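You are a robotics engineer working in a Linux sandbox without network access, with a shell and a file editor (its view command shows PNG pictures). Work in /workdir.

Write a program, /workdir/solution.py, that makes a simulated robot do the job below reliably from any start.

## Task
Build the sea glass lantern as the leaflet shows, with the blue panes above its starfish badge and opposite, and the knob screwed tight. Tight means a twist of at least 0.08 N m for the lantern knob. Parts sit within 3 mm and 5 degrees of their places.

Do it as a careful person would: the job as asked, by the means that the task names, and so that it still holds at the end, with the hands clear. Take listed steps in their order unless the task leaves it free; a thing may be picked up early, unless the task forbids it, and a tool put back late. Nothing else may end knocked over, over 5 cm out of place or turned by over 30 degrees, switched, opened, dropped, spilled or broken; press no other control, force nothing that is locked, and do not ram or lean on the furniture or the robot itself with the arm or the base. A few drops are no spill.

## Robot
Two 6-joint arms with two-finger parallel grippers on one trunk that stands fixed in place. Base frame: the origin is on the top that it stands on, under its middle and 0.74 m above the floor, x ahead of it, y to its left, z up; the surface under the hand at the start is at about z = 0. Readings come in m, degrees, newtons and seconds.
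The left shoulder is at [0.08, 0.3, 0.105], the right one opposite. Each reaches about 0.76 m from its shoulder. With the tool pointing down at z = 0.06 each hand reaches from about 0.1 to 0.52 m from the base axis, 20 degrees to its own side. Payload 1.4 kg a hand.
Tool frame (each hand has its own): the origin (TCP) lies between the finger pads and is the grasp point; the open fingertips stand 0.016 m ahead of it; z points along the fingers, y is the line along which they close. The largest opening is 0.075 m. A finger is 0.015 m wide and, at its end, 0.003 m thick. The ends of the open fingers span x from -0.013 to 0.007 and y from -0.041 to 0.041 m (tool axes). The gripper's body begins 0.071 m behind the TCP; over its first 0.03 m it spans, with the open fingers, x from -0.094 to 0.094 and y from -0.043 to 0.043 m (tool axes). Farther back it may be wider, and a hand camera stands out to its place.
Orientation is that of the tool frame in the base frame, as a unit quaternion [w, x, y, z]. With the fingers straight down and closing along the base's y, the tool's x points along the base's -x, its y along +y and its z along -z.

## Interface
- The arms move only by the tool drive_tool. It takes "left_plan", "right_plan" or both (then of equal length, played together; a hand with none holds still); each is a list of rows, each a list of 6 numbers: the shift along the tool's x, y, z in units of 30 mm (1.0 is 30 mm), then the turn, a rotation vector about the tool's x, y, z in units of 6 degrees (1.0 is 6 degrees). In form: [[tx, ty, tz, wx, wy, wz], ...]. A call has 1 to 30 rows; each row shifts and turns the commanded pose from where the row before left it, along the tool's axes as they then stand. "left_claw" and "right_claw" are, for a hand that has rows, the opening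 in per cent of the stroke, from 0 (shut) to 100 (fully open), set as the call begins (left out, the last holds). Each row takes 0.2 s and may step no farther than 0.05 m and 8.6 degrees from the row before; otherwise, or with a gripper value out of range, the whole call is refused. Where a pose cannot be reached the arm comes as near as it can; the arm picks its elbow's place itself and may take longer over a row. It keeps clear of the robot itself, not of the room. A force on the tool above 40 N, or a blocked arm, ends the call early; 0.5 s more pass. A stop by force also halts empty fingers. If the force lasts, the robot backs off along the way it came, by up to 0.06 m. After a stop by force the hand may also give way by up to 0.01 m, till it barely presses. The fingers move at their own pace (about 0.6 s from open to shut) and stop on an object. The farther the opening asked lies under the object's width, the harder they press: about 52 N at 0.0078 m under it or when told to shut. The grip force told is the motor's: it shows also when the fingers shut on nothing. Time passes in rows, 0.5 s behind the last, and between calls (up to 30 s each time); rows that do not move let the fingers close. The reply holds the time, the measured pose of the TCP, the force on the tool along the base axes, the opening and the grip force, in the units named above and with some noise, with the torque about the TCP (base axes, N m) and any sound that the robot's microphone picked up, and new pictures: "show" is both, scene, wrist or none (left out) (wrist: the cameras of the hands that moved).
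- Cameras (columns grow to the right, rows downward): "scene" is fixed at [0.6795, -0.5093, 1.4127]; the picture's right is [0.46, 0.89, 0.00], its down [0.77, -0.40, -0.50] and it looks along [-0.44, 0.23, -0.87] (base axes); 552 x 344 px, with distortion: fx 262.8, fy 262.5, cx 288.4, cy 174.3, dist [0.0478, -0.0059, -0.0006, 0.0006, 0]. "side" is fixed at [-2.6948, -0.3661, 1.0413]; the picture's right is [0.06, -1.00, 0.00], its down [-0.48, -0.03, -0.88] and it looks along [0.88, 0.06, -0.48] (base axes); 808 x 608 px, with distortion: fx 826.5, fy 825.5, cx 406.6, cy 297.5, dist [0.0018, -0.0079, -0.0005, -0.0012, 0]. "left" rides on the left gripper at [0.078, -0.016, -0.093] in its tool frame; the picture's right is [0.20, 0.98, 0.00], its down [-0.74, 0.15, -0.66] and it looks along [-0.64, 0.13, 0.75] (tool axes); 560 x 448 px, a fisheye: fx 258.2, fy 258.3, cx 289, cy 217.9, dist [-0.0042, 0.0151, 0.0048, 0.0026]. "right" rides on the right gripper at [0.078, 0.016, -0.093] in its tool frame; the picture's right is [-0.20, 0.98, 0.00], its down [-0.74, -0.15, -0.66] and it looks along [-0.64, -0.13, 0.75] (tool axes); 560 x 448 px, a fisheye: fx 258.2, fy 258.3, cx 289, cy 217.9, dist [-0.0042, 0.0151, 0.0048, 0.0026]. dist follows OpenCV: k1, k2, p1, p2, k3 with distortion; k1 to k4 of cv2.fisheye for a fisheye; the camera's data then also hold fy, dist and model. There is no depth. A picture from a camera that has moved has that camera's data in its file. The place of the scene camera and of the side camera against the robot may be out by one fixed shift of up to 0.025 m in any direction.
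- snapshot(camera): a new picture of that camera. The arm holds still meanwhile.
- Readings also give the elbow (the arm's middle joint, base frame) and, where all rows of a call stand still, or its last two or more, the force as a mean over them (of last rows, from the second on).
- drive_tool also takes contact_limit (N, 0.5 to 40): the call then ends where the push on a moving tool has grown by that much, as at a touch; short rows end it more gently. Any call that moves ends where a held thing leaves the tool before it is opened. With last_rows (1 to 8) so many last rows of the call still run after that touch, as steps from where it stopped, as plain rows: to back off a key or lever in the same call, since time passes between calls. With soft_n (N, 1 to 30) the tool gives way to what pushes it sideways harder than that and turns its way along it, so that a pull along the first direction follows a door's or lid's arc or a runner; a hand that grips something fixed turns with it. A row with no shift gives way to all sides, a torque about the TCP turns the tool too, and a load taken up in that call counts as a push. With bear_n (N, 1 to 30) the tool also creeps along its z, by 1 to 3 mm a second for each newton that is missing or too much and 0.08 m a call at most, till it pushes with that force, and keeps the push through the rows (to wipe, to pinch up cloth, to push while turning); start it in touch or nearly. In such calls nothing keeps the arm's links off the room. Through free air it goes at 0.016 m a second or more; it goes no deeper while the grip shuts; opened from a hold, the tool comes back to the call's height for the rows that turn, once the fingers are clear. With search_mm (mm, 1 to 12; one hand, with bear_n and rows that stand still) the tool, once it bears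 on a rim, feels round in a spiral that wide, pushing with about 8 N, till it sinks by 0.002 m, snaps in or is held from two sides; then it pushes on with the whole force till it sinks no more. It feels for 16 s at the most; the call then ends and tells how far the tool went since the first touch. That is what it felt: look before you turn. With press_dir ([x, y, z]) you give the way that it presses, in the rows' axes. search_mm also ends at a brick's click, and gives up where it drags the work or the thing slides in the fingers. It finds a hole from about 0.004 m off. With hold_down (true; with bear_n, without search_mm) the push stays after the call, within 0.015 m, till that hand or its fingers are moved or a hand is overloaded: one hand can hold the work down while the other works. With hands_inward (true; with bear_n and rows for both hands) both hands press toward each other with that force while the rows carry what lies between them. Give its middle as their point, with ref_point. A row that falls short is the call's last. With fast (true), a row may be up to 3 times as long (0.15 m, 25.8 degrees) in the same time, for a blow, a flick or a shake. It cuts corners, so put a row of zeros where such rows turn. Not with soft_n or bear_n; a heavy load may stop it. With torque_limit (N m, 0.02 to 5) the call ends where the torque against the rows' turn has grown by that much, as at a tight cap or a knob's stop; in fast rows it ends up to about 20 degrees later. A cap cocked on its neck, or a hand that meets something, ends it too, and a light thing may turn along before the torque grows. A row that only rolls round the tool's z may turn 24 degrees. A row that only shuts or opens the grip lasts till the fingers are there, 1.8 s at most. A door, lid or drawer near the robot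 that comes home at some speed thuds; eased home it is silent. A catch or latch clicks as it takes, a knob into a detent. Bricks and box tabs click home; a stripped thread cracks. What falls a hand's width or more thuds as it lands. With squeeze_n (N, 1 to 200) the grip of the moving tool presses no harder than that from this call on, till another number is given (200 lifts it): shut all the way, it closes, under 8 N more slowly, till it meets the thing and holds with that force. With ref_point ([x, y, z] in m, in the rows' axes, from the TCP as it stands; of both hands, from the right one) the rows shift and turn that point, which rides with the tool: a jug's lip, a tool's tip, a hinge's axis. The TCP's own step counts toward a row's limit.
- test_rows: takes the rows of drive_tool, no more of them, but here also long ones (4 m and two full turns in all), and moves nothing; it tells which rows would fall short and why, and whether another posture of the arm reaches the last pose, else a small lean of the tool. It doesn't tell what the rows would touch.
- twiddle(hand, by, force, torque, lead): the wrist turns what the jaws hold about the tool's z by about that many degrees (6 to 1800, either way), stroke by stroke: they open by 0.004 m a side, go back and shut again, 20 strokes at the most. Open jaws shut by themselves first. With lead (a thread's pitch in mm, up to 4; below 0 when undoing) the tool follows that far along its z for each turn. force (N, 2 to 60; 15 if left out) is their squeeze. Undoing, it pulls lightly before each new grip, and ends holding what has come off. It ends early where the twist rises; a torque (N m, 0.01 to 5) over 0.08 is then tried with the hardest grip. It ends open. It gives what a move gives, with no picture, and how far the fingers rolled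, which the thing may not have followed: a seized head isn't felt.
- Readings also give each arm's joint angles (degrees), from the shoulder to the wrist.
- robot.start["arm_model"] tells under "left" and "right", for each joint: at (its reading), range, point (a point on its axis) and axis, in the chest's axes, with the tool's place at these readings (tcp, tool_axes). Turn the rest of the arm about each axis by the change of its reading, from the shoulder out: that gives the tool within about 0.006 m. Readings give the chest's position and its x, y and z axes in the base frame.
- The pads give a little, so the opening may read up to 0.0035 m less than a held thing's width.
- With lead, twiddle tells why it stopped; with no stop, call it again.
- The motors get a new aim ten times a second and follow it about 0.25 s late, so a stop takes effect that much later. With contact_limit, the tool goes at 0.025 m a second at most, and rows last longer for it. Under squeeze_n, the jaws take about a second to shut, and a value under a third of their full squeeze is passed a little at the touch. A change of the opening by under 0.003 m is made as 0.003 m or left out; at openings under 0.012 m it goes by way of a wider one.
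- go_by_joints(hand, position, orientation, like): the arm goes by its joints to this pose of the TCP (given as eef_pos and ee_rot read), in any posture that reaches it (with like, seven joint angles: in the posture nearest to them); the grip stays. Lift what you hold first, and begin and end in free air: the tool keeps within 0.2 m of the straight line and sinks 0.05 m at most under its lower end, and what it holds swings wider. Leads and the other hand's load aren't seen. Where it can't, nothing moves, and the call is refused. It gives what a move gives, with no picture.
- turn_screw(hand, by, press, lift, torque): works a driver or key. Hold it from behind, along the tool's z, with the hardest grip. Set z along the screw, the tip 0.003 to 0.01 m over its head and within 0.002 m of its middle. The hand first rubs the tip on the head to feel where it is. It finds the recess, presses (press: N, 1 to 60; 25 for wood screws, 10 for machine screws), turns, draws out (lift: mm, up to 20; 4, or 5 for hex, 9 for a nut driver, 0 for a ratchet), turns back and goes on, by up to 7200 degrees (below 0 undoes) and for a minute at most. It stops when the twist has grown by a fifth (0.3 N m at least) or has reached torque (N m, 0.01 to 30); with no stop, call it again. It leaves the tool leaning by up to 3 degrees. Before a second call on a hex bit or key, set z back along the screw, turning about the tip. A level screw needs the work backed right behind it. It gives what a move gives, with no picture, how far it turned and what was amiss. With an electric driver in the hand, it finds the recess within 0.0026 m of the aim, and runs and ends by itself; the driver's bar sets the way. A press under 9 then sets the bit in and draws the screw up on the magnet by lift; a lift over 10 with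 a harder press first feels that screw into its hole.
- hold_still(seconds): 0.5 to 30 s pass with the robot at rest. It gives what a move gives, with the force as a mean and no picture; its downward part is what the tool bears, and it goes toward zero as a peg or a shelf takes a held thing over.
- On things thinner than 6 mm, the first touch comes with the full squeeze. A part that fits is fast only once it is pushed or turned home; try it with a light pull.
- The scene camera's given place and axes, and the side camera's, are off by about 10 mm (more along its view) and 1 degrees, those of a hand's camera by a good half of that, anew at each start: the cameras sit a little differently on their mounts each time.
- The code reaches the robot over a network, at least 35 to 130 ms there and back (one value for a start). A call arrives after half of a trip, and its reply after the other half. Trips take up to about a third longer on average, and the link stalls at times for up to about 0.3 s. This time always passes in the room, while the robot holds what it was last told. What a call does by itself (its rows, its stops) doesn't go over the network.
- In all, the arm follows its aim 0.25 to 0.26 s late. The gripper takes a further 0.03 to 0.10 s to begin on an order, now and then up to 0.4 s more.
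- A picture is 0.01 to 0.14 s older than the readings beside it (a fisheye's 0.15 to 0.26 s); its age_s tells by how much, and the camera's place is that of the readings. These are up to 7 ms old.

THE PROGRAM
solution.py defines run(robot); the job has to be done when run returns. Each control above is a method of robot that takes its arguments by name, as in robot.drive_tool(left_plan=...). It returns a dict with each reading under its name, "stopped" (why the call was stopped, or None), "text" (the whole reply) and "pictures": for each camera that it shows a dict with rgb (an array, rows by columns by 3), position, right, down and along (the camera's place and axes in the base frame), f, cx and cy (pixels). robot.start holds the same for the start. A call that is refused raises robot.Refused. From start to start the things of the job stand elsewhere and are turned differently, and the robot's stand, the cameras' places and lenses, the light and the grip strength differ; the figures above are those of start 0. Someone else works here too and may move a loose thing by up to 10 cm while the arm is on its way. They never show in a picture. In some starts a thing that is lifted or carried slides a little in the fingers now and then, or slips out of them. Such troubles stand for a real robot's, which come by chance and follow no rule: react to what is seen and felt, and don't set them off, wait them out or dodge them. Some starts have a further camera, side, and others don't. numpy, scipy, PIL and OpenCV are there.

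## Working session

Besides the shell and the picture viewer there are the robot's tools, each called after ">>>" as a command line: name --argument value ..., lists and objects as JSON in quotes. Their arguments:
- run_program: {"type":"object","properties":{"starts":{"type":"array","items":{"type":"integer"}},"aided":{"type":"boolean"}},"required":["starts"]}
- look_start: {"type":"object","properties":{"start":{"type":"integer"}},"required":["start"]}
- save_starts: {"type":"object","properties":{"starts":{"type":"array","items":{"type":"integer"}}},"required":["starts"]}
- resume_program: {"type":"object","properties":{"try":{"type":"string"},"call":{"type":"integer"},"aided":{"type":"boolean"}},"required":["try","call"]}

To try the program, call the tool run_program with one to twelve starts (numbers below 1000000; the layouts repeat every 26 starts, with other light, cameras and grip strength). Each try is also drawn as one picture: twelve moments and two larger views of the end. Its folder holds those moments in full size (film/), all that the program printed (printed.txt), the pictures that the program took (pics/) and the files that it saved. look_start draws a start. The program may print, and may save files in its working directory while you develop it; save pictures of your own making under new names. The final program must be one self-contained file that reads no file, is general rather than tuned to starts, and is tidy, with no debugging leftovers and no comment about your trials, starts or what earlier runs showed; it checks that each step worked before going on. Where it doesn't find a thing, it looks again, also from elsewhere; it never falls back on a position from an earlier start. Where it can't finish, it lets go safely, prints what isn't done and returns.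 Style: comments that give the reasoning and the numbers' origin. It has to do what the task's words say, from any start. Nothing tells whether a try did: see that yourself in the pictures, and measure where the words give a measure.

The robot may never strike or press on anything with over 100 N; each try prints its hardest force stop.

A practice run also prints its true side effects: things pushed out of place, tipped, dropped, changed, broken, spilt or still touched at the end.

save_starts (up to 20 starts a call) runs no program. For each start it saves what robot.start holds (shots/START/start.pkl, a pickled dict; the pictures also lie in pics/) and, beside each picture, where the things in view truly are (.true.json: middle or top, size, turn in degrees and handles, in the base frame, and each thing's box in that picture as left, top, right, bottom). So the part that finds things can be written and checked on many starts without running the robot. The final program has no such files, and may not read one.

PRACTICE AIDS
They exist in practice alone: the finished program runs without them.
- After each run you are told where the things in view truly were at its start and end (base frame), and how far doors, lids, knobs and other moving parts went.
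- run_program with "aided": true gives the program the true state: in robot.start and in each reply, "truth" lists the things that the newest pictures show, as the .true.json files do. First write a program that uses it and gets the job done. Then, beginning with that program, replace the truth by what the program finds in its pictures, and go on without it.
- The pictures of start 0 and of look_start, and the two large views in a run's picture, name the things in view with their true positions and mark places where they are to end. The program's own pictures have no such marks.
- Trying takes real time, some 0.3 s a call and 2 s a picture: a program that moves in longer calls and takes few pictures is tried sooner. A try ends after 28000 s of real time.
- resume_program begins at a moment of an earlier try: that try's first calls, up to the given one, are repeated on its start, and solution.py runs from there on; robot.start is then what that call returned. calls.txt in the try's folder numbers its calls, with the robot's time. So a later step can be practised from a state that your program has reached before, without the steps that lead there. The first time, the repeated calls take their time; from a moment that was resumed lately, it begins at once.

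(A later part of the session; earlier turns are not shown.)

>>> run_program --starts '[1102,1105,1108,1111,1114,1117,1120,1123,1126,1129,1132,1135]'

```text
start 1102: the program ran to its end; ended at 1238 s after 534 calls; force stops 0; side effects: none; picture: runs/040_start1102/film.png
truly, at the start (base frame, m): lantern post middle [0.587, -0.454, 0.069], turned -45.0 degrees; lantern post middle [0.626, -0.414, 0.069], turned -45.0 degrees; lantern post middle [0.666, -0.375, 0.069], turned -45.0 degrees; lantern post middle [0.706, -0.335, 0.069], turned -45.0 degrees; blue mosaic pane middle [0.253, 0.117, 0.055], turned -45.0 degrees; green mosaic pane middle [0.134, -0.001, 0.055], turned -45.0 degrees; green mosaic pane middle [0.214, 0.078, 0.055], turned -45.0 degrees; blue mosaic pane middle [0.174, 0.038, 0.055], turned -45.0 degrees; brass candle holder middle [0.209, -0.063, 0.019], turned -45.0 degrees; battery candle middle [0.26, -0.115, 0.037], turned -45.0 degrees; lantern top frame middle [0.303, -0.006, 0.013], turned 132.0 degrees; lantern roof middle [0.576, -0.265, 0.039], turned -45.0 degrees; lantern knob middle [0.407, -0.398, 0.016], turned -76.0 degrees; lantern base middle [0.398, -0.175, 0.019], turned -45.0 degrees; lantern post board middle [0.578, -0.327, 0.012], turned -45.0 degrees; lantern pane board middle [0.246, 0.006, 0.011], turned -45.0 degrees
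truly, at the end (base frame, m): lantern post middle [0.33, -0.175, 0.075], turned 45.0 degrees; lantern post middle [0.398, -0.243, 0.075], turned 45.0 degrees; lantern post middle [0.398, -0.107, 0.075], turned 45.0 degrees; lantern post middle [0.466, -0.175, 0.075], turned 45.0 degrees; blue mosaic pane middle [0.364, -0.208, 0.079], turned 134.0 degrees; green mosaic pane middle [0.432, -0.209, 0.079], turned -136.0 degrees; green mosaic pane middle [0.365, -0.14, 0.079], turned -136.0 degrees; blue mosaic pane middle [0.433, -0.141, 0.079], turned 134.0 degrees; battery candle middle [0.397, -0.175, 0.065], turned -61.0 degrees; lantern top frame middle [0.398, -0.175, 0.132], turned 134.0 degrees; lantern roof middle [0.398, -0.175, 0.159], turned -47.0 degrees; lantern knob middle [0.398, -0.175, 0.197], turned 149.0 degrees; lantern base middle [0.398, -0.175, 0.019], turned -45.0 degrees; lantern pane board middle [0.246, 0.006, 0.011], turned -45.0 degrees; lantern post board middle [0.579, -0.327, 0.012], turned -45.0 degrees; lantern leaflet middle [0.568, 0.042, 0.133], turned -48.0 degrees

start 1105: the program ran to its end; ended at 1384 s after 635 calls; force stops 0; side effects: none; picture: runs/040_start1105/film.png
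truly, at the start (base frame, m): lantern post middle [0.593, -0.456, 0.069], turned -41.0 degrees; lantern post middle [0.63, -0.413, 0.069], turned -41.0 degrees; lantern post middle [0.667, -0.371, 0.069], turned -41.0 degrees; lantern post middle [0.704, -0.329, 0.069], turned -41.0 degrees; blue mosaic pane middle [0.253, 0.117, 0.055], turned -45.0 degrees; green mosaic pane middle [0.134, -0.001, 0.055], turned -45.0 degrees; green mosaic pane middle [0.214, 0.078, 0.055], turned -45.0 degrees; blue mosaic pane middle [0.174, 0.038, 0.055], turned -45.0 degrees; brass candle holder middle [0.226, -0.051, 0.019], turned -130.0 degrees; battery candle middle [0.177, -0.093, 0.037], turned 47.0 degrees; lantern top frame middle [0.319, -0.004, 0.013], turned -45.0 degrees; lantern roof middle [0.57, -0.268, 0.039], turned -41.0 degrees; lantern knob middle [0.443, -0.367, 0.024], turned -88.0 degrees; lantern base middle [0.398, -0.175, 0.019], turned -45.0 degrees; lantern post board middle [0.576, -0.329, 0.012], turned -41.0 degrees; lantern pane board middle [0.246, 0.006, 0.011], turned -45.0 degrees
truly, at the end (base frame, m): lantern post middle [0.33, -0.174, 0.075], turned 45.0 degrees; lantern post middle [0.398, -0.242, 0.075], turned 45.0 degrees; lantern post middle [0.398, -0.107, 0.075], turned 45.0 degrees; lantern post middle [0.466, -0.175, 0.075], turned 45.0 degrees; blue mosaic pane middle [0.364, -0.208, 0.079], turned 134.0 degrees; green mosaic pane middle [0.432, -0.209, 0.079], turned -136.0 degrees; green mosaic pane middle [0.365, -0.14, 0.079], turned -136.0 degrees; blue mosaic pane middle [0.433, -0.141, 0.079], turned 134.0 degrees; battery candle middle [0.397, -0.175, 0.065], turned -23.0 degrees; lantern top frame middle [0.398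, -0.175, 0.132], turned -46.0 degrees; lantern roof middle [0.398, -0.175, 0.159], turned -47.0 degrees; lantern knob middle [0.398, -0.175, 0.197], turned -78.0 degrees; lantern base middle [0.398, -0.175, 0.019], turned -45.0 degrees; lantern pane board middle [0.249, 0.006, 0.011], turned -44.0 degrees; lantern post board middle [0.576, -0.329, 0.012], turned -41.0 degrees; lantern leaflet middle [0.587, 0.017, 0.133], turned -46.0 degrees

start 1108: the program ran to its end; ended at 1448 s after 639 calls; force stops 0; side effects: none; picture: runs/040_start1108/film.png
truly, at the start (base frame, m): lantern post middle [0.587, -0.454, 0.069], turned -45.0 degrees; lantern post middle [0.626, -0.414, 0.069], turned -45.0 degrees; lantern post middle [0.666, -0.375, 0.069], turned -45.0 degrees; lantern post middle [0.706, -0.335, 0.069], turned -45.0 degrees; blue mosaic pane middle [0.253, 0.117, 0.055], turned -45.0 degrees; green mosaic pane middle [0.134, -0.001, 0.055], turned -45.0 degrees; green mosaic pane middle [0.214, 0.078, 0.055], turned -45.0 degrees; blue mosaic pane middle [0.174, 0.038, 0.055], turned -45.0 degrees; brass candle holder middle [0.209, -0.063, 0.019], turned -45.0 degrees; battery candle middle [0.237, -0.211, 0.019], turned -39.0 degrees; lantern top frame middle [0.319, -0.004, 0.013], turned -45.0 degrees; lantern roof middle [0.576, -0.265, 0.039], turned -45.0 degrees; lantern knob middle [0.496, -0.381, 0.024], turned -83.0 degrees; lantern base middle [0.398, -0.175, 0.019], turned -45.0 degrees; lantern post board middle [0.578, -0.327, 0.012], turned -45.0 degrees; lantern pane board middle [0.246, 0.006, 0.011], turned -45.0 degrees
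truly, at the end (base frame, m): lantern post middle [0.33, -0.174, 0.075], turned 45.0 degrees; lantern post middle [0.398, -0.242, 0.075], turned 45.0 degrees; lantern post middle [0.398, -0.107, 0.075], turned 45.0 degrees; lantern post middle [0.466, -0.175, 0.075], turned 45.0 degrees; blue mosaic pane middle [0.364, -0.208, 0.079], turned 134.0 degrees; green mosaic pane middle [0.432, -0.209, 0.079], turned -136.0 degrees; green mosaic pane middle [0.365, -0.14, 0.079], turned -136.0 degrees; blue mosaic pane middle [0.433, -0.141, 0.079], turned 134.0 degrees; battery candle middle [0.397, -0.174, 0.065], turned -34.0 degrees; lantern top frame middle [0.398, -0.174, 0.132], turned -46.0 degrees; lantern roof middle [0.398, -0.174, 0.159], turned -47.0 degrees; lantern knob middle [0.398, -0.174, 0.197], turned -56.0 degrees; lantern base middle [0.398, -0.175, 0.019], turned -45.0 degrees; lantern pane board middle [0.246, 0.006, 0.011], turned -45.0 degrees; lantern leaflet middle [0.554, 0.042, 0.133], turned -44.0 degrees; lantern post board middle [0.579, -0.327, 0.012], turned -45.0 degrees

start 1111: the program ran to its end; ended at 817 s after 339 calls; force stops 0; side effects: none; picture: runs/040_start1111/film.png
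truly, at the start (base frame, m): lantern post middle [0.587, -0.454, 0.069], turned -45.0 degrees; lantern post middle [0.626, -0.414, 0.069], turned -45.0 degrees; lantern post middle [0.666, -0.375, 0.069], turned -45.0 degrees; lantern post middle [0.706, -0.335, 0.069], turned -45.0 degrees; blue mosaic pane middle [0.253, 0.117, 0.055], turned -45.0 degrees; green mosaic pane middle [0.134, -0.001, 0.055], turned -45.0 degrees; green mosaic pane middle [0.214, 0.078, 0.055], turned -45.0 degrees; blue mosaic pane middle [0.174, 0.038, 0.055], turned -45.0 degrees; brass candle holder middle [0.261, -0.094, 0.019], turned -131.0 degrees; battery candle middle [0.185, -0.172, 0.019], turned -43.0 degrees; lantern top frame middle [0.329, 0.013, 0.013], turned 133.0 degrees; lantern roof middle [0.516, -0.307, 0.039], turned 136.0 degrees; lantern knob middle [0.394, -0.408, 0.016], turned -12.0 degrees; lantern base middle [0.398, -0.175, 0.019], turned -45.0 degrees; lantern post board middle [0.578, -0.327, 0.012], turned -45.0 degrees; lantern pane board middle [0.246, 0.006, 0.011], turned -45.0 degrees
truly, at the end (base frame, m): lantern post middle [0.33, -0.175, 0.075], turned 45.0 degrees; lantern post middle [0.398, -0.243, 0.075], turned 45.0 degrees; lantern post middle [0.398, -0.107, 0.075], turned -45.0 degrees; lantern post middle [0.466, -0.175, 0.075], turned 45.0 degrees; blue mosaic pane middle [0.364, -0.209, 0.079], turned 134.0 degrees; green mosaic pane middle [0.289, -0.023, 0.02], turned -75.0 degrees; green mosaic pane middle [0.214, 0.078, 0.055], turned -45.0 degrees; blue mosaic pane middle [0.432, -0.141, 0.079], turned 135.0 degrees; battery candle middle [0.397, -0.174, 0.065], turned 49.0 degrees; lantern top frame middle [0.329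, 0.014, 0.013], turned 133.0 degrees; lantern roof middle [0.516, -0.307, 0.039], turned 136.0 degrees; lantern knob middle [0.394, -0.408, 0.016], turned -12.0 degrees; lantern base middle [0.398, -0.175, 0.019], turned -45.0 degrees; lantern pane board middle [0.246, 0.006, 0.011], turned -45.0 degrees; lantern leaflet middle [0.65, -0.028, 0.133], turned -46.0 degrees; lantern post board middle [0.579, -0.327, 0.012], turned -45.0 degrees
Stopped: green pane: the hand finds no way to take the green pane to its place. Not done: fit 2 x green pane, fit 1 x top frame, fit 1 x roof, fit 1 x knob, tighten the knob

start 1114: the program ran to its end; ended at 1161 s after 500 calls; force stops 0; side effects: none; picture: runs/040_start1114/film.png
truly, at the start (base frame, m): lantern post middle [0.588, -0.528, 0.069], turned -43.0 degrees; lantern post middle [0.626, -0.487, 0.069], turned -43.0 degrees; lantern post middle [0.665, -0.447, 0.069], turned -43.0 degrees; lantern post middle [0.703, -0.406, 0.069], turned -43.0 degrees; blue mosaic pane middle [0.253, 0.047, 0.055], turned -45.0 degrees; green mosaic pane middle [0.134, -0.072, 0.055], turned -45.0 degrees; green mosaic pane middle [0.214, 0.007, 0.055], turned -45.0 degrees; blue mosaic pane middle [0.174, -0.033, 0.055], turned -45.0 degrees; brass candle holder middle [0.209, -0.134, 0.019], turned -45.0 degrees; battery candle middle [0.095, -0.108, 0.033], turned -92.0 degrees; lantern top frame middle [0.319, -0.074, 0.013], turned -45.0 degrees; lantern roof middle [0.572, -0.34, 0.039], turned -43.0 degrees; lantern knob middle [0.466, -0.416, 0.024], turned 66.0 degrees; lantern pane board middle [0.246, -0.065, 0.011], turned -45.0 degrees; lantern base middle [0.398, -0.245, 0.019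], turned -45.0 degrees
truly, at the end (base frame, m): lantern post middle [0.33, -0.245, 0.075], turned 45.0 degrees; lantern post middle [0.398, -0.313, 0.075], turned 45.0 degrees; lantern post middle [0.398, -0.177, 0.075], turned 45.0 degrees; lantern post middle [0.466, -0.246, 0.075], turned 45.0 degrees; blue mosaic pane middle [0.364, -0.279, 0.079], turned 134.0 degrees; green mosaic pane middle [0.432, -0.28, 0.079], turned -136.0 degrees; green mosaic pane middle [0.365, -0.211, 0.079], turned -136.0 degrees; blue mosaic pane middle [0.433, -0.212, 0.079], turned 134.0 degrees; brass candle holder middle [0.397, -0.245, 0.043], turned -47.0 degrees; battery candle middle [0.397, -0.245, 0.065], turned 56.0 degrees; lantern top frame middle [0.398, -0.245, 0.132], turned -46.0 degrees; lantern roof middle [0.398, -0.245, 0.159], turned -47.0 degrees; lantern knob middle [0.398, -0.245, 0.197], turned 86.0 degrees; lantern base middle [0.398, -0.245, 0.019], turned -45.0 degrees; lantern pane board middle [0.246, -0.065, 0.011], turned -45.0 degrees; lantern post board middle [0.576, -0.401, 0.012], turned -43.0 degrees

start 1117: the program ran to its end; ended at 1602 s after 733 calls; force stops 0; side effects: none; picture: runs/040_start1117/film.png
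truly, at the start (base frame, m): lantern post middle [0.587, -0.454, 0.069], turned -45.0 degrees; lantern post middle [0.626, -0.414, 0.069], turned -45.0 degrees; lantern post middle [0.666, -0.375, 0.069], turned -45.0 degrees; lantern post middle [0.706, -0.335, 0.069], turned -45.0 degrees; blue mosaic pane middle [0.253, 0.117, 0.055], turned -45.0 degrees; green mosaic pane middle [0.134, -0.001, 0.055], turned -45.0 degrees; green mosaic pane middle [0.214, 0.078, 0.055], turned -45.0 degrees; blue mosaic pane middle [0.174, 0.038, 0.055], turned -45.0 degrees; brass candle holder middle [0.22, -0.049, 0.019], turned 143.0 degrees; battery candle middle [0.193, -0.178, 0.019], turned 139.0 degrees; lantern top frame middle [0.319, -0.004, 0.013], turned -45.0 degrees; lantern roof middle [0.611, -0.284, 0.039], turned -132.0 degrees; lantern knob middle [0.464, -0.301, 0.024], turned 22.0 degrees; lantern base middle [0.398, -0.175, 0.019], turned -45.0 degrees; lantern post board middle [0.578, -0.327, 0.012], turned -45.0 degrees; lantern pane board middle [0.246, 0.006, 0.011], turned -45.0 degrees
truly, at the end (base frame, m): lantern post middle [0.33, -0.174, 0.075], turned 45.0 degrees; lantern post middle [0.398, -0.242, 0.075], turned 45.0 degrees; lantern post middle [0.398, -0.107, 0.075], turned 45.0 degrees; lantern post middle [0.466, -0.175, 0.075], turned 45.0 degrees; blue mosaic pane middle [0.364, -0.208, 0.079], turned 134.0 degrees; green mosaic pane middle [0.432, -0.209, 0.079], turned -136.0 degrees; green mosaic pane middle [0.365, -0.14, 0.079], turned -136.0 degrees; blue mosaic pane middle [0.432, -0.141, 0.079], turned 134.0 degrees; brass candle holder middle [0.398, -0.174, 0.043], turned 110.0 degrees; battery candle middle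 [0.398, -0.173, 0.065], turned -173.0 degrees; lantern top frame middle [0.398, -0.175, 0.132], turned -46.0 degrees; lantern roof middle [0.398, -0.175, 0.159], turned -137.0 degrees; lantern knob middle [0.398, -0.175, 0.197], turned 162.0 degrees; lantern base middle [0.398, -0.175, 0.019], turned -45.0 degrees; lantern pane board middle [0.246, 0.006, 0.011], turned -45.0 degrees; lantern leaflet middle [0.577, 0.043, 0.133], turned -45.0 degrees

start 1120: the program ran to its end; ended at 1388 s after 620 calls; force stops 0; side effects: none; picture: runs/040_start1120/film.png
truly, at the start (base frame, m): lantern post middle [0.587, -0.454, 0.069], turned -45.0 degrees; lantern post middle [0.626, -0.414, 0.069], turned -45.0 degrees; lantern post middle [0.666, -0.375, 0.069], turned -45.0 degrees; lantern post middle [0.706, -0.335, 0.069], turned -45.0 degrees; blue mosaic pane middle [0.253, 0.117, 0.055], turned -45.0 degrees; green mosaic pane middle [0.134, -0.001, 0.055], turned -45.0 degrees; green mosaic pane middle [0.214, 0.078, 0.055], turned -45.0 degrees; blue mosaic pane middle [0.174, 0.038, 0.055], turned -45.0 degrees; brass candle holder middle [0.209, -0.063, 0.019], turned -45.0 degrees; battery candle middle [0.229, -0.136, 0.037], turned 149.0 degrees; lantern top frame middle [0.319, -0.004, 0.013], turned -45.0 degrees; lantern roof middle [0.576, -0.265, 0.039], turned -45.0 degrees; lantern knob middle [0.449, -0.337, 0.024], turned -103.0 degrees; lantern base middle [0.398, -0.175, 0.019], turned -45.0 degrees; lantern post board middle [0.578, -0.327, 0.012], turned -45.0 degrees; lantern pane board middle [0.246, 0.006, 0.011], turned -45.0 degrees
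truly, at the end (base frame, m): lantern post middle [0.331, -0.174, 0.075], turned 45.0 degrees; lantern post middle [0.398, -0.242, 0.075], turned 45.0 degrees; lantern post middle [0.399, -0.107, 0.075], turned 45.0 degrees; lantern post middle [0.466, -0.175, 0.075], turned 45.0 degrees; blue mosaic pane middle [0.364, -0.208, 0.079], turned 134.0 degrees; green mosaic pane middle [0.432, -0.209, 0.079], turned -136.0 degrees; green mosaic pane middle [0.365, -0.14, 0.079], turned -136.0 degrees; blue mosaic pane middle [0.433, -0.141, 0.079], turned 134.0 degrees; brass candle holder middle [0.398, -0.175, 0.043], turned -20.0 degrees; battery candle middle [0.397, -0.174, 0.065], turned -20.0 degrees; lantern top frame middle [0.398, -0.175, 0.132], turned -46.0 degrees; lantern roof middle [0.398, -0.175, 0.159], turned -47.0 degrees; lantern knob middle [0.398, -0.175, 0.197], turned -87.0 degrees; lantern base middle [0.398, -0.175, 0.019], turned -45.0 degrees; lantern pane board middle [0.247, 0.007, 0.011], turned -45.0 degrees; lantern leaflet middle [0.636, -0.037, 0.133], turned -48.0 degrees

start 1123: the program ran to its end; ended at 1148 s after 484 calls; force stops 0; side effects: none; picture: runs/040_start1123/film.png
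truly, at the start (base frame, m): lantern post middle [0.605, -0.469, 0.069], turned -42.0 degrees; lantern post middle [0.642, -0.427, 0.069], turned -42.0 degrees; lantern post middle [0.679, -0.386, 0.069], turned -42.0 degrees; lantern post middle [0.717, -0.344, 0.069], turned -42.0 degrees; blue mosaic pane middle [0.265, 0.113, 0.055], turned -47.0 degrees; green mosaic pane middle [0.142, -0.001, 0.055], turned -47.0 degrees; green mosaic pane middle [0.224, 0.075, 0.055], turned -47.0 degrees; blue mosaic pane middle [0.183, 0.037, 0.055], turned -47.0 degrees; brass candle holder middle [0.214, -0.065, 0.019], turned -47.0 degrees; battery candle middle [0.264, -0.119, 0.037], turned -47.0 degrees; lantern top frame middle [0.326, -0.01, 0.013], turned -47.0 degrees; lantern roof middle [0.625, -0.301, 0.039], turned 142.0 degrees; lantern knob middle [0.473, -0.346, 0.024], turned 171.0 degrees; lantern base middle [0.398, -0.175, 0.019], turned -45.0 degrees; lantern post board middle [0.589, -0.343, 0.012], turned -42.0 degrees; lantern pane board middle [0.254, 0.002, 0.011], turned -47.0 degrees
truly, at the end (base frame, m): lantern post middle [0.33, -0.174, 0.075], turned 45.0 degrees; lantern post middle [0.398, -0.242, 0.075], turned 45.0 degrees; lantern post middle [0.398, -0.107, 0.075], turned 45.0 degrees; lantern post middle [0.466, -0.175, 0.075], turned 45.0 degrees; blue mosaic pane middle [0.364, -0.208, 0.079], turned 134.0 degrees; green mosaic pane middle [0.432, -0.209, 0.079], turned -136.0 degrees; green mosaic pane middle [0.365, -0.14, 0.079], turned -136.0 degrees; blue mosaic pane middle [0.433, -0.141, 0.079], turned 134.0 degrees; battery candle middle [0.398, -0.176, 0.065], turned 37.0 degrees; lantern top frame middle [0.398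, -0.174, 0.132], turned -46.0 degrees; lantern roof middle [0.398, -0.174, 0.159], turned -137.0 degrees; lantern knob middle [0.398, -0.174, 0.197], turned -169.0 degrees; lantern base middle [0.398, -0.175, 0.019], turned -45.0 degrees; lantern pane board middle [0.254, 0.003, 0.011], turned -47.0 degrees; lantern post board middle [0.585, -0.339, 0.012], turned -43.0 degrees; lantern leaflet middle [0.572, 0.042, 0.133], turned -44.0 degrees

start 1126: the program ran to its end; ended at 1105 s after 483 calls; force stops 1, the hardest at 40 N; side effects: none; picture: runs/040_start1126/film.png
truly, at the start (base frame, m): lantern post middle [0.603, -0.468, 0.069], turned -43.0 degrees; lantern post middle [0.641, -0.427, 0.069], turned -43.0 degrees; lantern post middle [0.679, -0.386, 0.069], turned -43.0 degrees; lantern post middle [0.717, -0.345, 0.069], turned -43.0 degrees; blue mosaic pane middle [0.253, 0.117, 0.055], turned -45.0 degrees; green mosaic pane middle [0.134, -0.001, 0.055], turned -45.0 degrees; green mosaic pane middle [0.214, 0.078, 0.055], turned -45.0 degrees; blue mosaic pane middle [0.174, 0.038, 0.055], turned -45.0 degrees; brass candle holder middle [0.189, -0.084, 0.019], turned 118.0 degrees; battery candle middle [0.291, -0.105, 0.037], turned 138.0 degrees; lantern top frame middle [0.319, -0.004, 0.013], turned -45.0 degrees; lantern roof middle [0.585, -0.28, 0.039], turned -43.0 degrees; lantern knob middle [0.506, -0.386, 0.024], turned 124.0 degrees; lantern base middle [0.398, -0.175, 0.019], turned -45.0 degrees; lantern post board middle [0.59, -0.342, 0.012], turned -43.0 degrees; blue glass chamber middle [0.462, -0.359, -0.144], turned -20.0 degrees
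truly, at the end (base frame, m): lantern post middle [0.33, -0.174, 0.075], turned 45.0 degrees; lantern post middle [0.398, -0.242, 0.075], turned 45.0 degrees; lantern post middle [0.398, -0.107, 0.075], turned 45.0 degrees; lantern post middle [0.466, -0.175, 0.075], turned 45.0 degrees; blue mosaic pane middle [0.364, -0.208, 0.079], turned 134.0 degrees; green mosaic pane middle [0.432, -0.209, 0.079], turned -136.0 degrees; green mosaic pane middle [0.365, -0.14, 0.079], turned -136.0 degrees; blue mosaic pane middle [0.433, -0.141, 0.079], turned 134.0 degrees; brass candle holder middle [0.397, -0.174, 0.043], turned 149.0 degrees; battery candle middle [0.397, -0.174, 0.065], turned 50.0 degrees; lantern top frame middle [0.398, -0.175, 0.132], turned -46.0 degrees; lantern roof middle [0.398, -0.175, 0.159], turned -47.0 degrees; lantern knob middle [0.398, -0.175, 0.197], turned 149.0 degrees; lantern base middle [0.398, -0.175, 0.019], turned -45.0 degrees; lantern pane board middle [0.246, 0.005, 0.011], turned -45.0 degrees; lantern post board middle [0.59, -0.342, 0.012], turned -43.0 degrees

start 1129: the program ran to its end; ended at 1158 s after 521 calls; force stops 0; side effects: none; picture: runs/040_start1129/film.png
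truly, at the start (base frame, m): lantern post middle [0.587, -0.454, 0.069], turned -45.0 degrees; lantern post middle [0.626, -0.414, 0.069], turned -45.0 degrees; lantern post middle [0.666, -0.375, 0.069], turned -45.0 degrees; lantern post middle [0.706, -0.335, 0.069], turned -45.0 degrees; blue mosaic pane middle [0.253, 0.117, 0.055], turned -45.0 degrees; green mosaic pane middle [0.134, -0.001, 0.055], turned -45.0 degrees; green mosaic pane middle [0.214, 0.078, 0.055], turned -45.0 degrees; blue mosaic pane middle [0.174, 0.038, 0.055], turned -45.0 degrees; brass candle holder middle [0.209, -0.063, 0.019], turned -45.0 degrees; battery candle middle [0.21, -0.151, 0.033], turned 115.0 degrees; lantern top frame middle [0.32, -0.032, 0.013], turned -131.0 degrees; lantern roof middle [0.576, -0.265, 0.039], turned -45.0 degrees; lantern knob middle [0.451, -0.363, 0.024], turned -39.0 degrees; lantern base middle [0.398, -0.175, 0.019], turned -45.0 degrees; lantern post board middle [0.578, -0.327, 0.012], turned -45.0 degrees; blue glass chamber middle [0.462, -0.359, -0.144], turned -20.0 degrees
truly, at the end (base frame, m): lantern post middle [0.33, -0.175, 0.075], turned 46.0 degrees; lantern post middle [0.398, -0.242, 0.075], turned 45.0 degrees; lantern post middle [0.398, -0.107, 0.075], turned 45.0 degrees; lantern post middle [0.466, -0.175, 0.075], turned 45.0 degrees; blue mosaic pane middle [0.364, -0.208, 0.079], turned 134.0 degrees; green mosaic pane middle [0.432, -0.209, 0.079], turned -136.0 degrees; green mosaic pane middle [0.365, -0.14, 0.079], turned -136.0 degrees; blue mosaic pane middle [0.432, -0.141, 0.079], turned 134.0 degrees; brass candle holder middle [0.398, -0.175, 0.043], turned 23.0 degrees; battery candle middle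 [0.398, -0.175, 0.065], turned -7.0 degrees; lantern top frame middle [0.398, -0.175, 0.132], turned -136.0 degrees; lantern roof middle [0.398, -0.175, 0.159], turned -47.0 degrees; lantern knob middle [0.398, -0.175, 0.197], turned 9.0 degrees; lantern base middle [0.398, -0.175, 0.019], turned -45.0 degrees; lantern pane board middle [0.248, 0.006, 0.011], turned -46.0 degrees; lantern post board middle [0.579, -0.327, 0.012], turned -45.0 degrees

start 1132: the program ran to its end; ended at 1150 s after 500 calls; force stops 0; side effects: none; picture: runs/040_start1132/film.png
truly, at the start (base frame, m): lantern post middle [0.587, -0.454, 0.069], turned -45.0 degrees; lantern post middle [0.626, -0.414, 0.069], turned -45.0 degrees; lantern post middle [0.666, -0.375, 0.069], turned -45.0 degrees; lantern post middle [0.706, -0.335, 0.069], turned -45.0 degrees; blue mosaic pane middle [0.253, 0.117, 0.055], turned -45.0 degrees; green mosaic pane middle [0.134, -0.001, 0.055], turned -45.0 degrees; green mosaic pane middle [0.214, 0.078, 0.055], turned -45.0 degrees; blue mosaic pane middle [0.174, 0.038, 0.055], turned -45.0 degrees; brass candle holder middle [0.209, -0.063, 0.019], turned -45.0 degrees; battery candle middle [0.269, -0.102, 0.037], turned 126.0 degrees; lantern top frame middle [0.319, -0.004, 0.013], turned -45.0 degrees; lantern roof middle [0.602, -0.264, 0.039], turned -134.0 degrees; lantern knob middle [0.46, -0.366, 0.024], turned 141.0 degrees; lantern base middle [0.398, -0.175, 0.019], turned -45.0 degrees; lantern post board middle [0.578, -0.327, 0.012], turned -45.0 degrees; blue glass chamber middle [0.462, -0.359, -0.144], turned -20.0 degrees
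truly, at the end (base frame, m): lantern post middle [0.33, -0.174, 0.075], turned 45.0 degrees; lantern post middle [0.398, -0.242, 0.075], turned 45.0 degrees; lantern post middle [0.398, -0.107, 0.075], turned 45.0 degrees; lantern post middle [0.466, -0.175, 0.075], turned 45.0 degrees; blue mosaic pane middle [0.364, -0.208, 0.079], turned 134.0 degrees; green mosaic pane middle [0.432, -0.209, 0.079], turned -136.0 degrees; green mosaic pane middle [0.365, -0.14, 0.079], turned -136.0 degrees; blue mosaic pane middle [0.433, -0.141, 0.079], turned 134.0 degrees; brass candle holder middle [0.399, -0.175, 0.043], turned 72.0 degrees; battery candle middle [0.399, -0.176, 0.065], turned -171.0 degrees; lantern top frame middle [0.398, -0.174, 0.132], turned -46.0 degrees; lantern roof middle [0.398, -0.175, 0.159], turned -137.0 degrees; lantern knob middle [0.398, -0.175, 0.197], turned 100.0 degrees; lantern base middle [0.398, -0.175, 0.019], turned -45.0 degrees; lantern pane board middle [0.246, 0.006, 0.011], turned -45.0 degrees; lantern post board middle [0.579, -0.327, 0.012], turned -45.0 degrees

start 1135: the program ran to its end; ended at 1204 s after 524 calls; force stops 0; side effects: none; picture: runs/040_start1135/film.png
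truly, at the start (base frame, m): lantern post middle [0.587, -0.454, 0.069], turned -45.0 degrees; lantern post middle [0.626, -0.414, 0.069], turned -45.0 degrees; lantern post middle [0.666, -0.375, 0.069], turned -45.0 degrees; lantern post middle [0.706, -0.335, 0.069], turned -45.0 degrees; blue mosaic pane middle [0.253, 0.117, 0.055], turned -45.0 degrees; green mosaic pane middle [0.134, -0.001, 0.055], turned -45.0 degrees; green mosaic pane middle [0.214, 0.078, 0.055], turned -45.0 degrees; blue mosaic pane middle [0.174, 0.038, 0.055], turned -45.0 degrees; brass candle holder middle [0.209, -0.063, 0.019], turned -45.0 degrees; battery candle middle [0.26, -0.115, 0.037], turned -45.0 degrees; lantern top frame middle [0.337, -0.013, 0.013], turned -49.0 degrees; lantern roof middle [0.6, -0.283, 0.039], turned -41.0 degrees; lantern knob middle [0.445, -0.319, 0.024], turned -20.0 degrees; lantern base middle [0.398, -0.175, 0.019], turned -45.0 degrees; lantern post board middle [0.578, -0.327, 0.012], turned -45.0 degrees; lantern pane board middle [0.246, 0.006, 0.011], turned -45.0 degrees
truly, at the end (base frame, m): lantern post middle [0.33, -0.174, 0.075], turned 46.0 degrees; lantern post middle [0.398, -0.242, 0.075], turned 45.0 degrees; lantern post middle [0.398, -0.107, 0.075], turned 45.0 degrees; lantern post middle [0.466, -0.175, 0.075], turned 45.0 degrees; blue mosaic pane middle [0.364, -0.208, 0.079], turned 134.0 degrees; green mosaic pane middle [0.432, -0.209, 0.079], turned -136.0 degrees; green mosaic pane middle [0.365, -0.14, 0.079], turned -136.0 degrees; blue mosaic pane middle [0.433, -0.141, 0.079], turned 134.0 degrees; brass candle holder middle [0.398, -0.175, 0.043], turned 6.0 degrees; battery candle middle [0.397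, -0.175, 0.065], turned -129.0 degrees; lantern top frame middle [0.398, -0.175, 0.132], turned -46.0 degrees; lantern roof middle [0.398, -0.175, 0.159], turned -47.0 degrees; lantern knob middle [0.398, -0.175, 0.197], turned 56.0 degrees; lantern base middle [0.398, -0.175, 0.019], turned -45.0 degrees; lantern pane board middle [0.246, 0.005, 0.011], turned -45.0 degrees; lantern leaflet middle [0.543, 0.055, 0.133], turned -42.0 degrees
```

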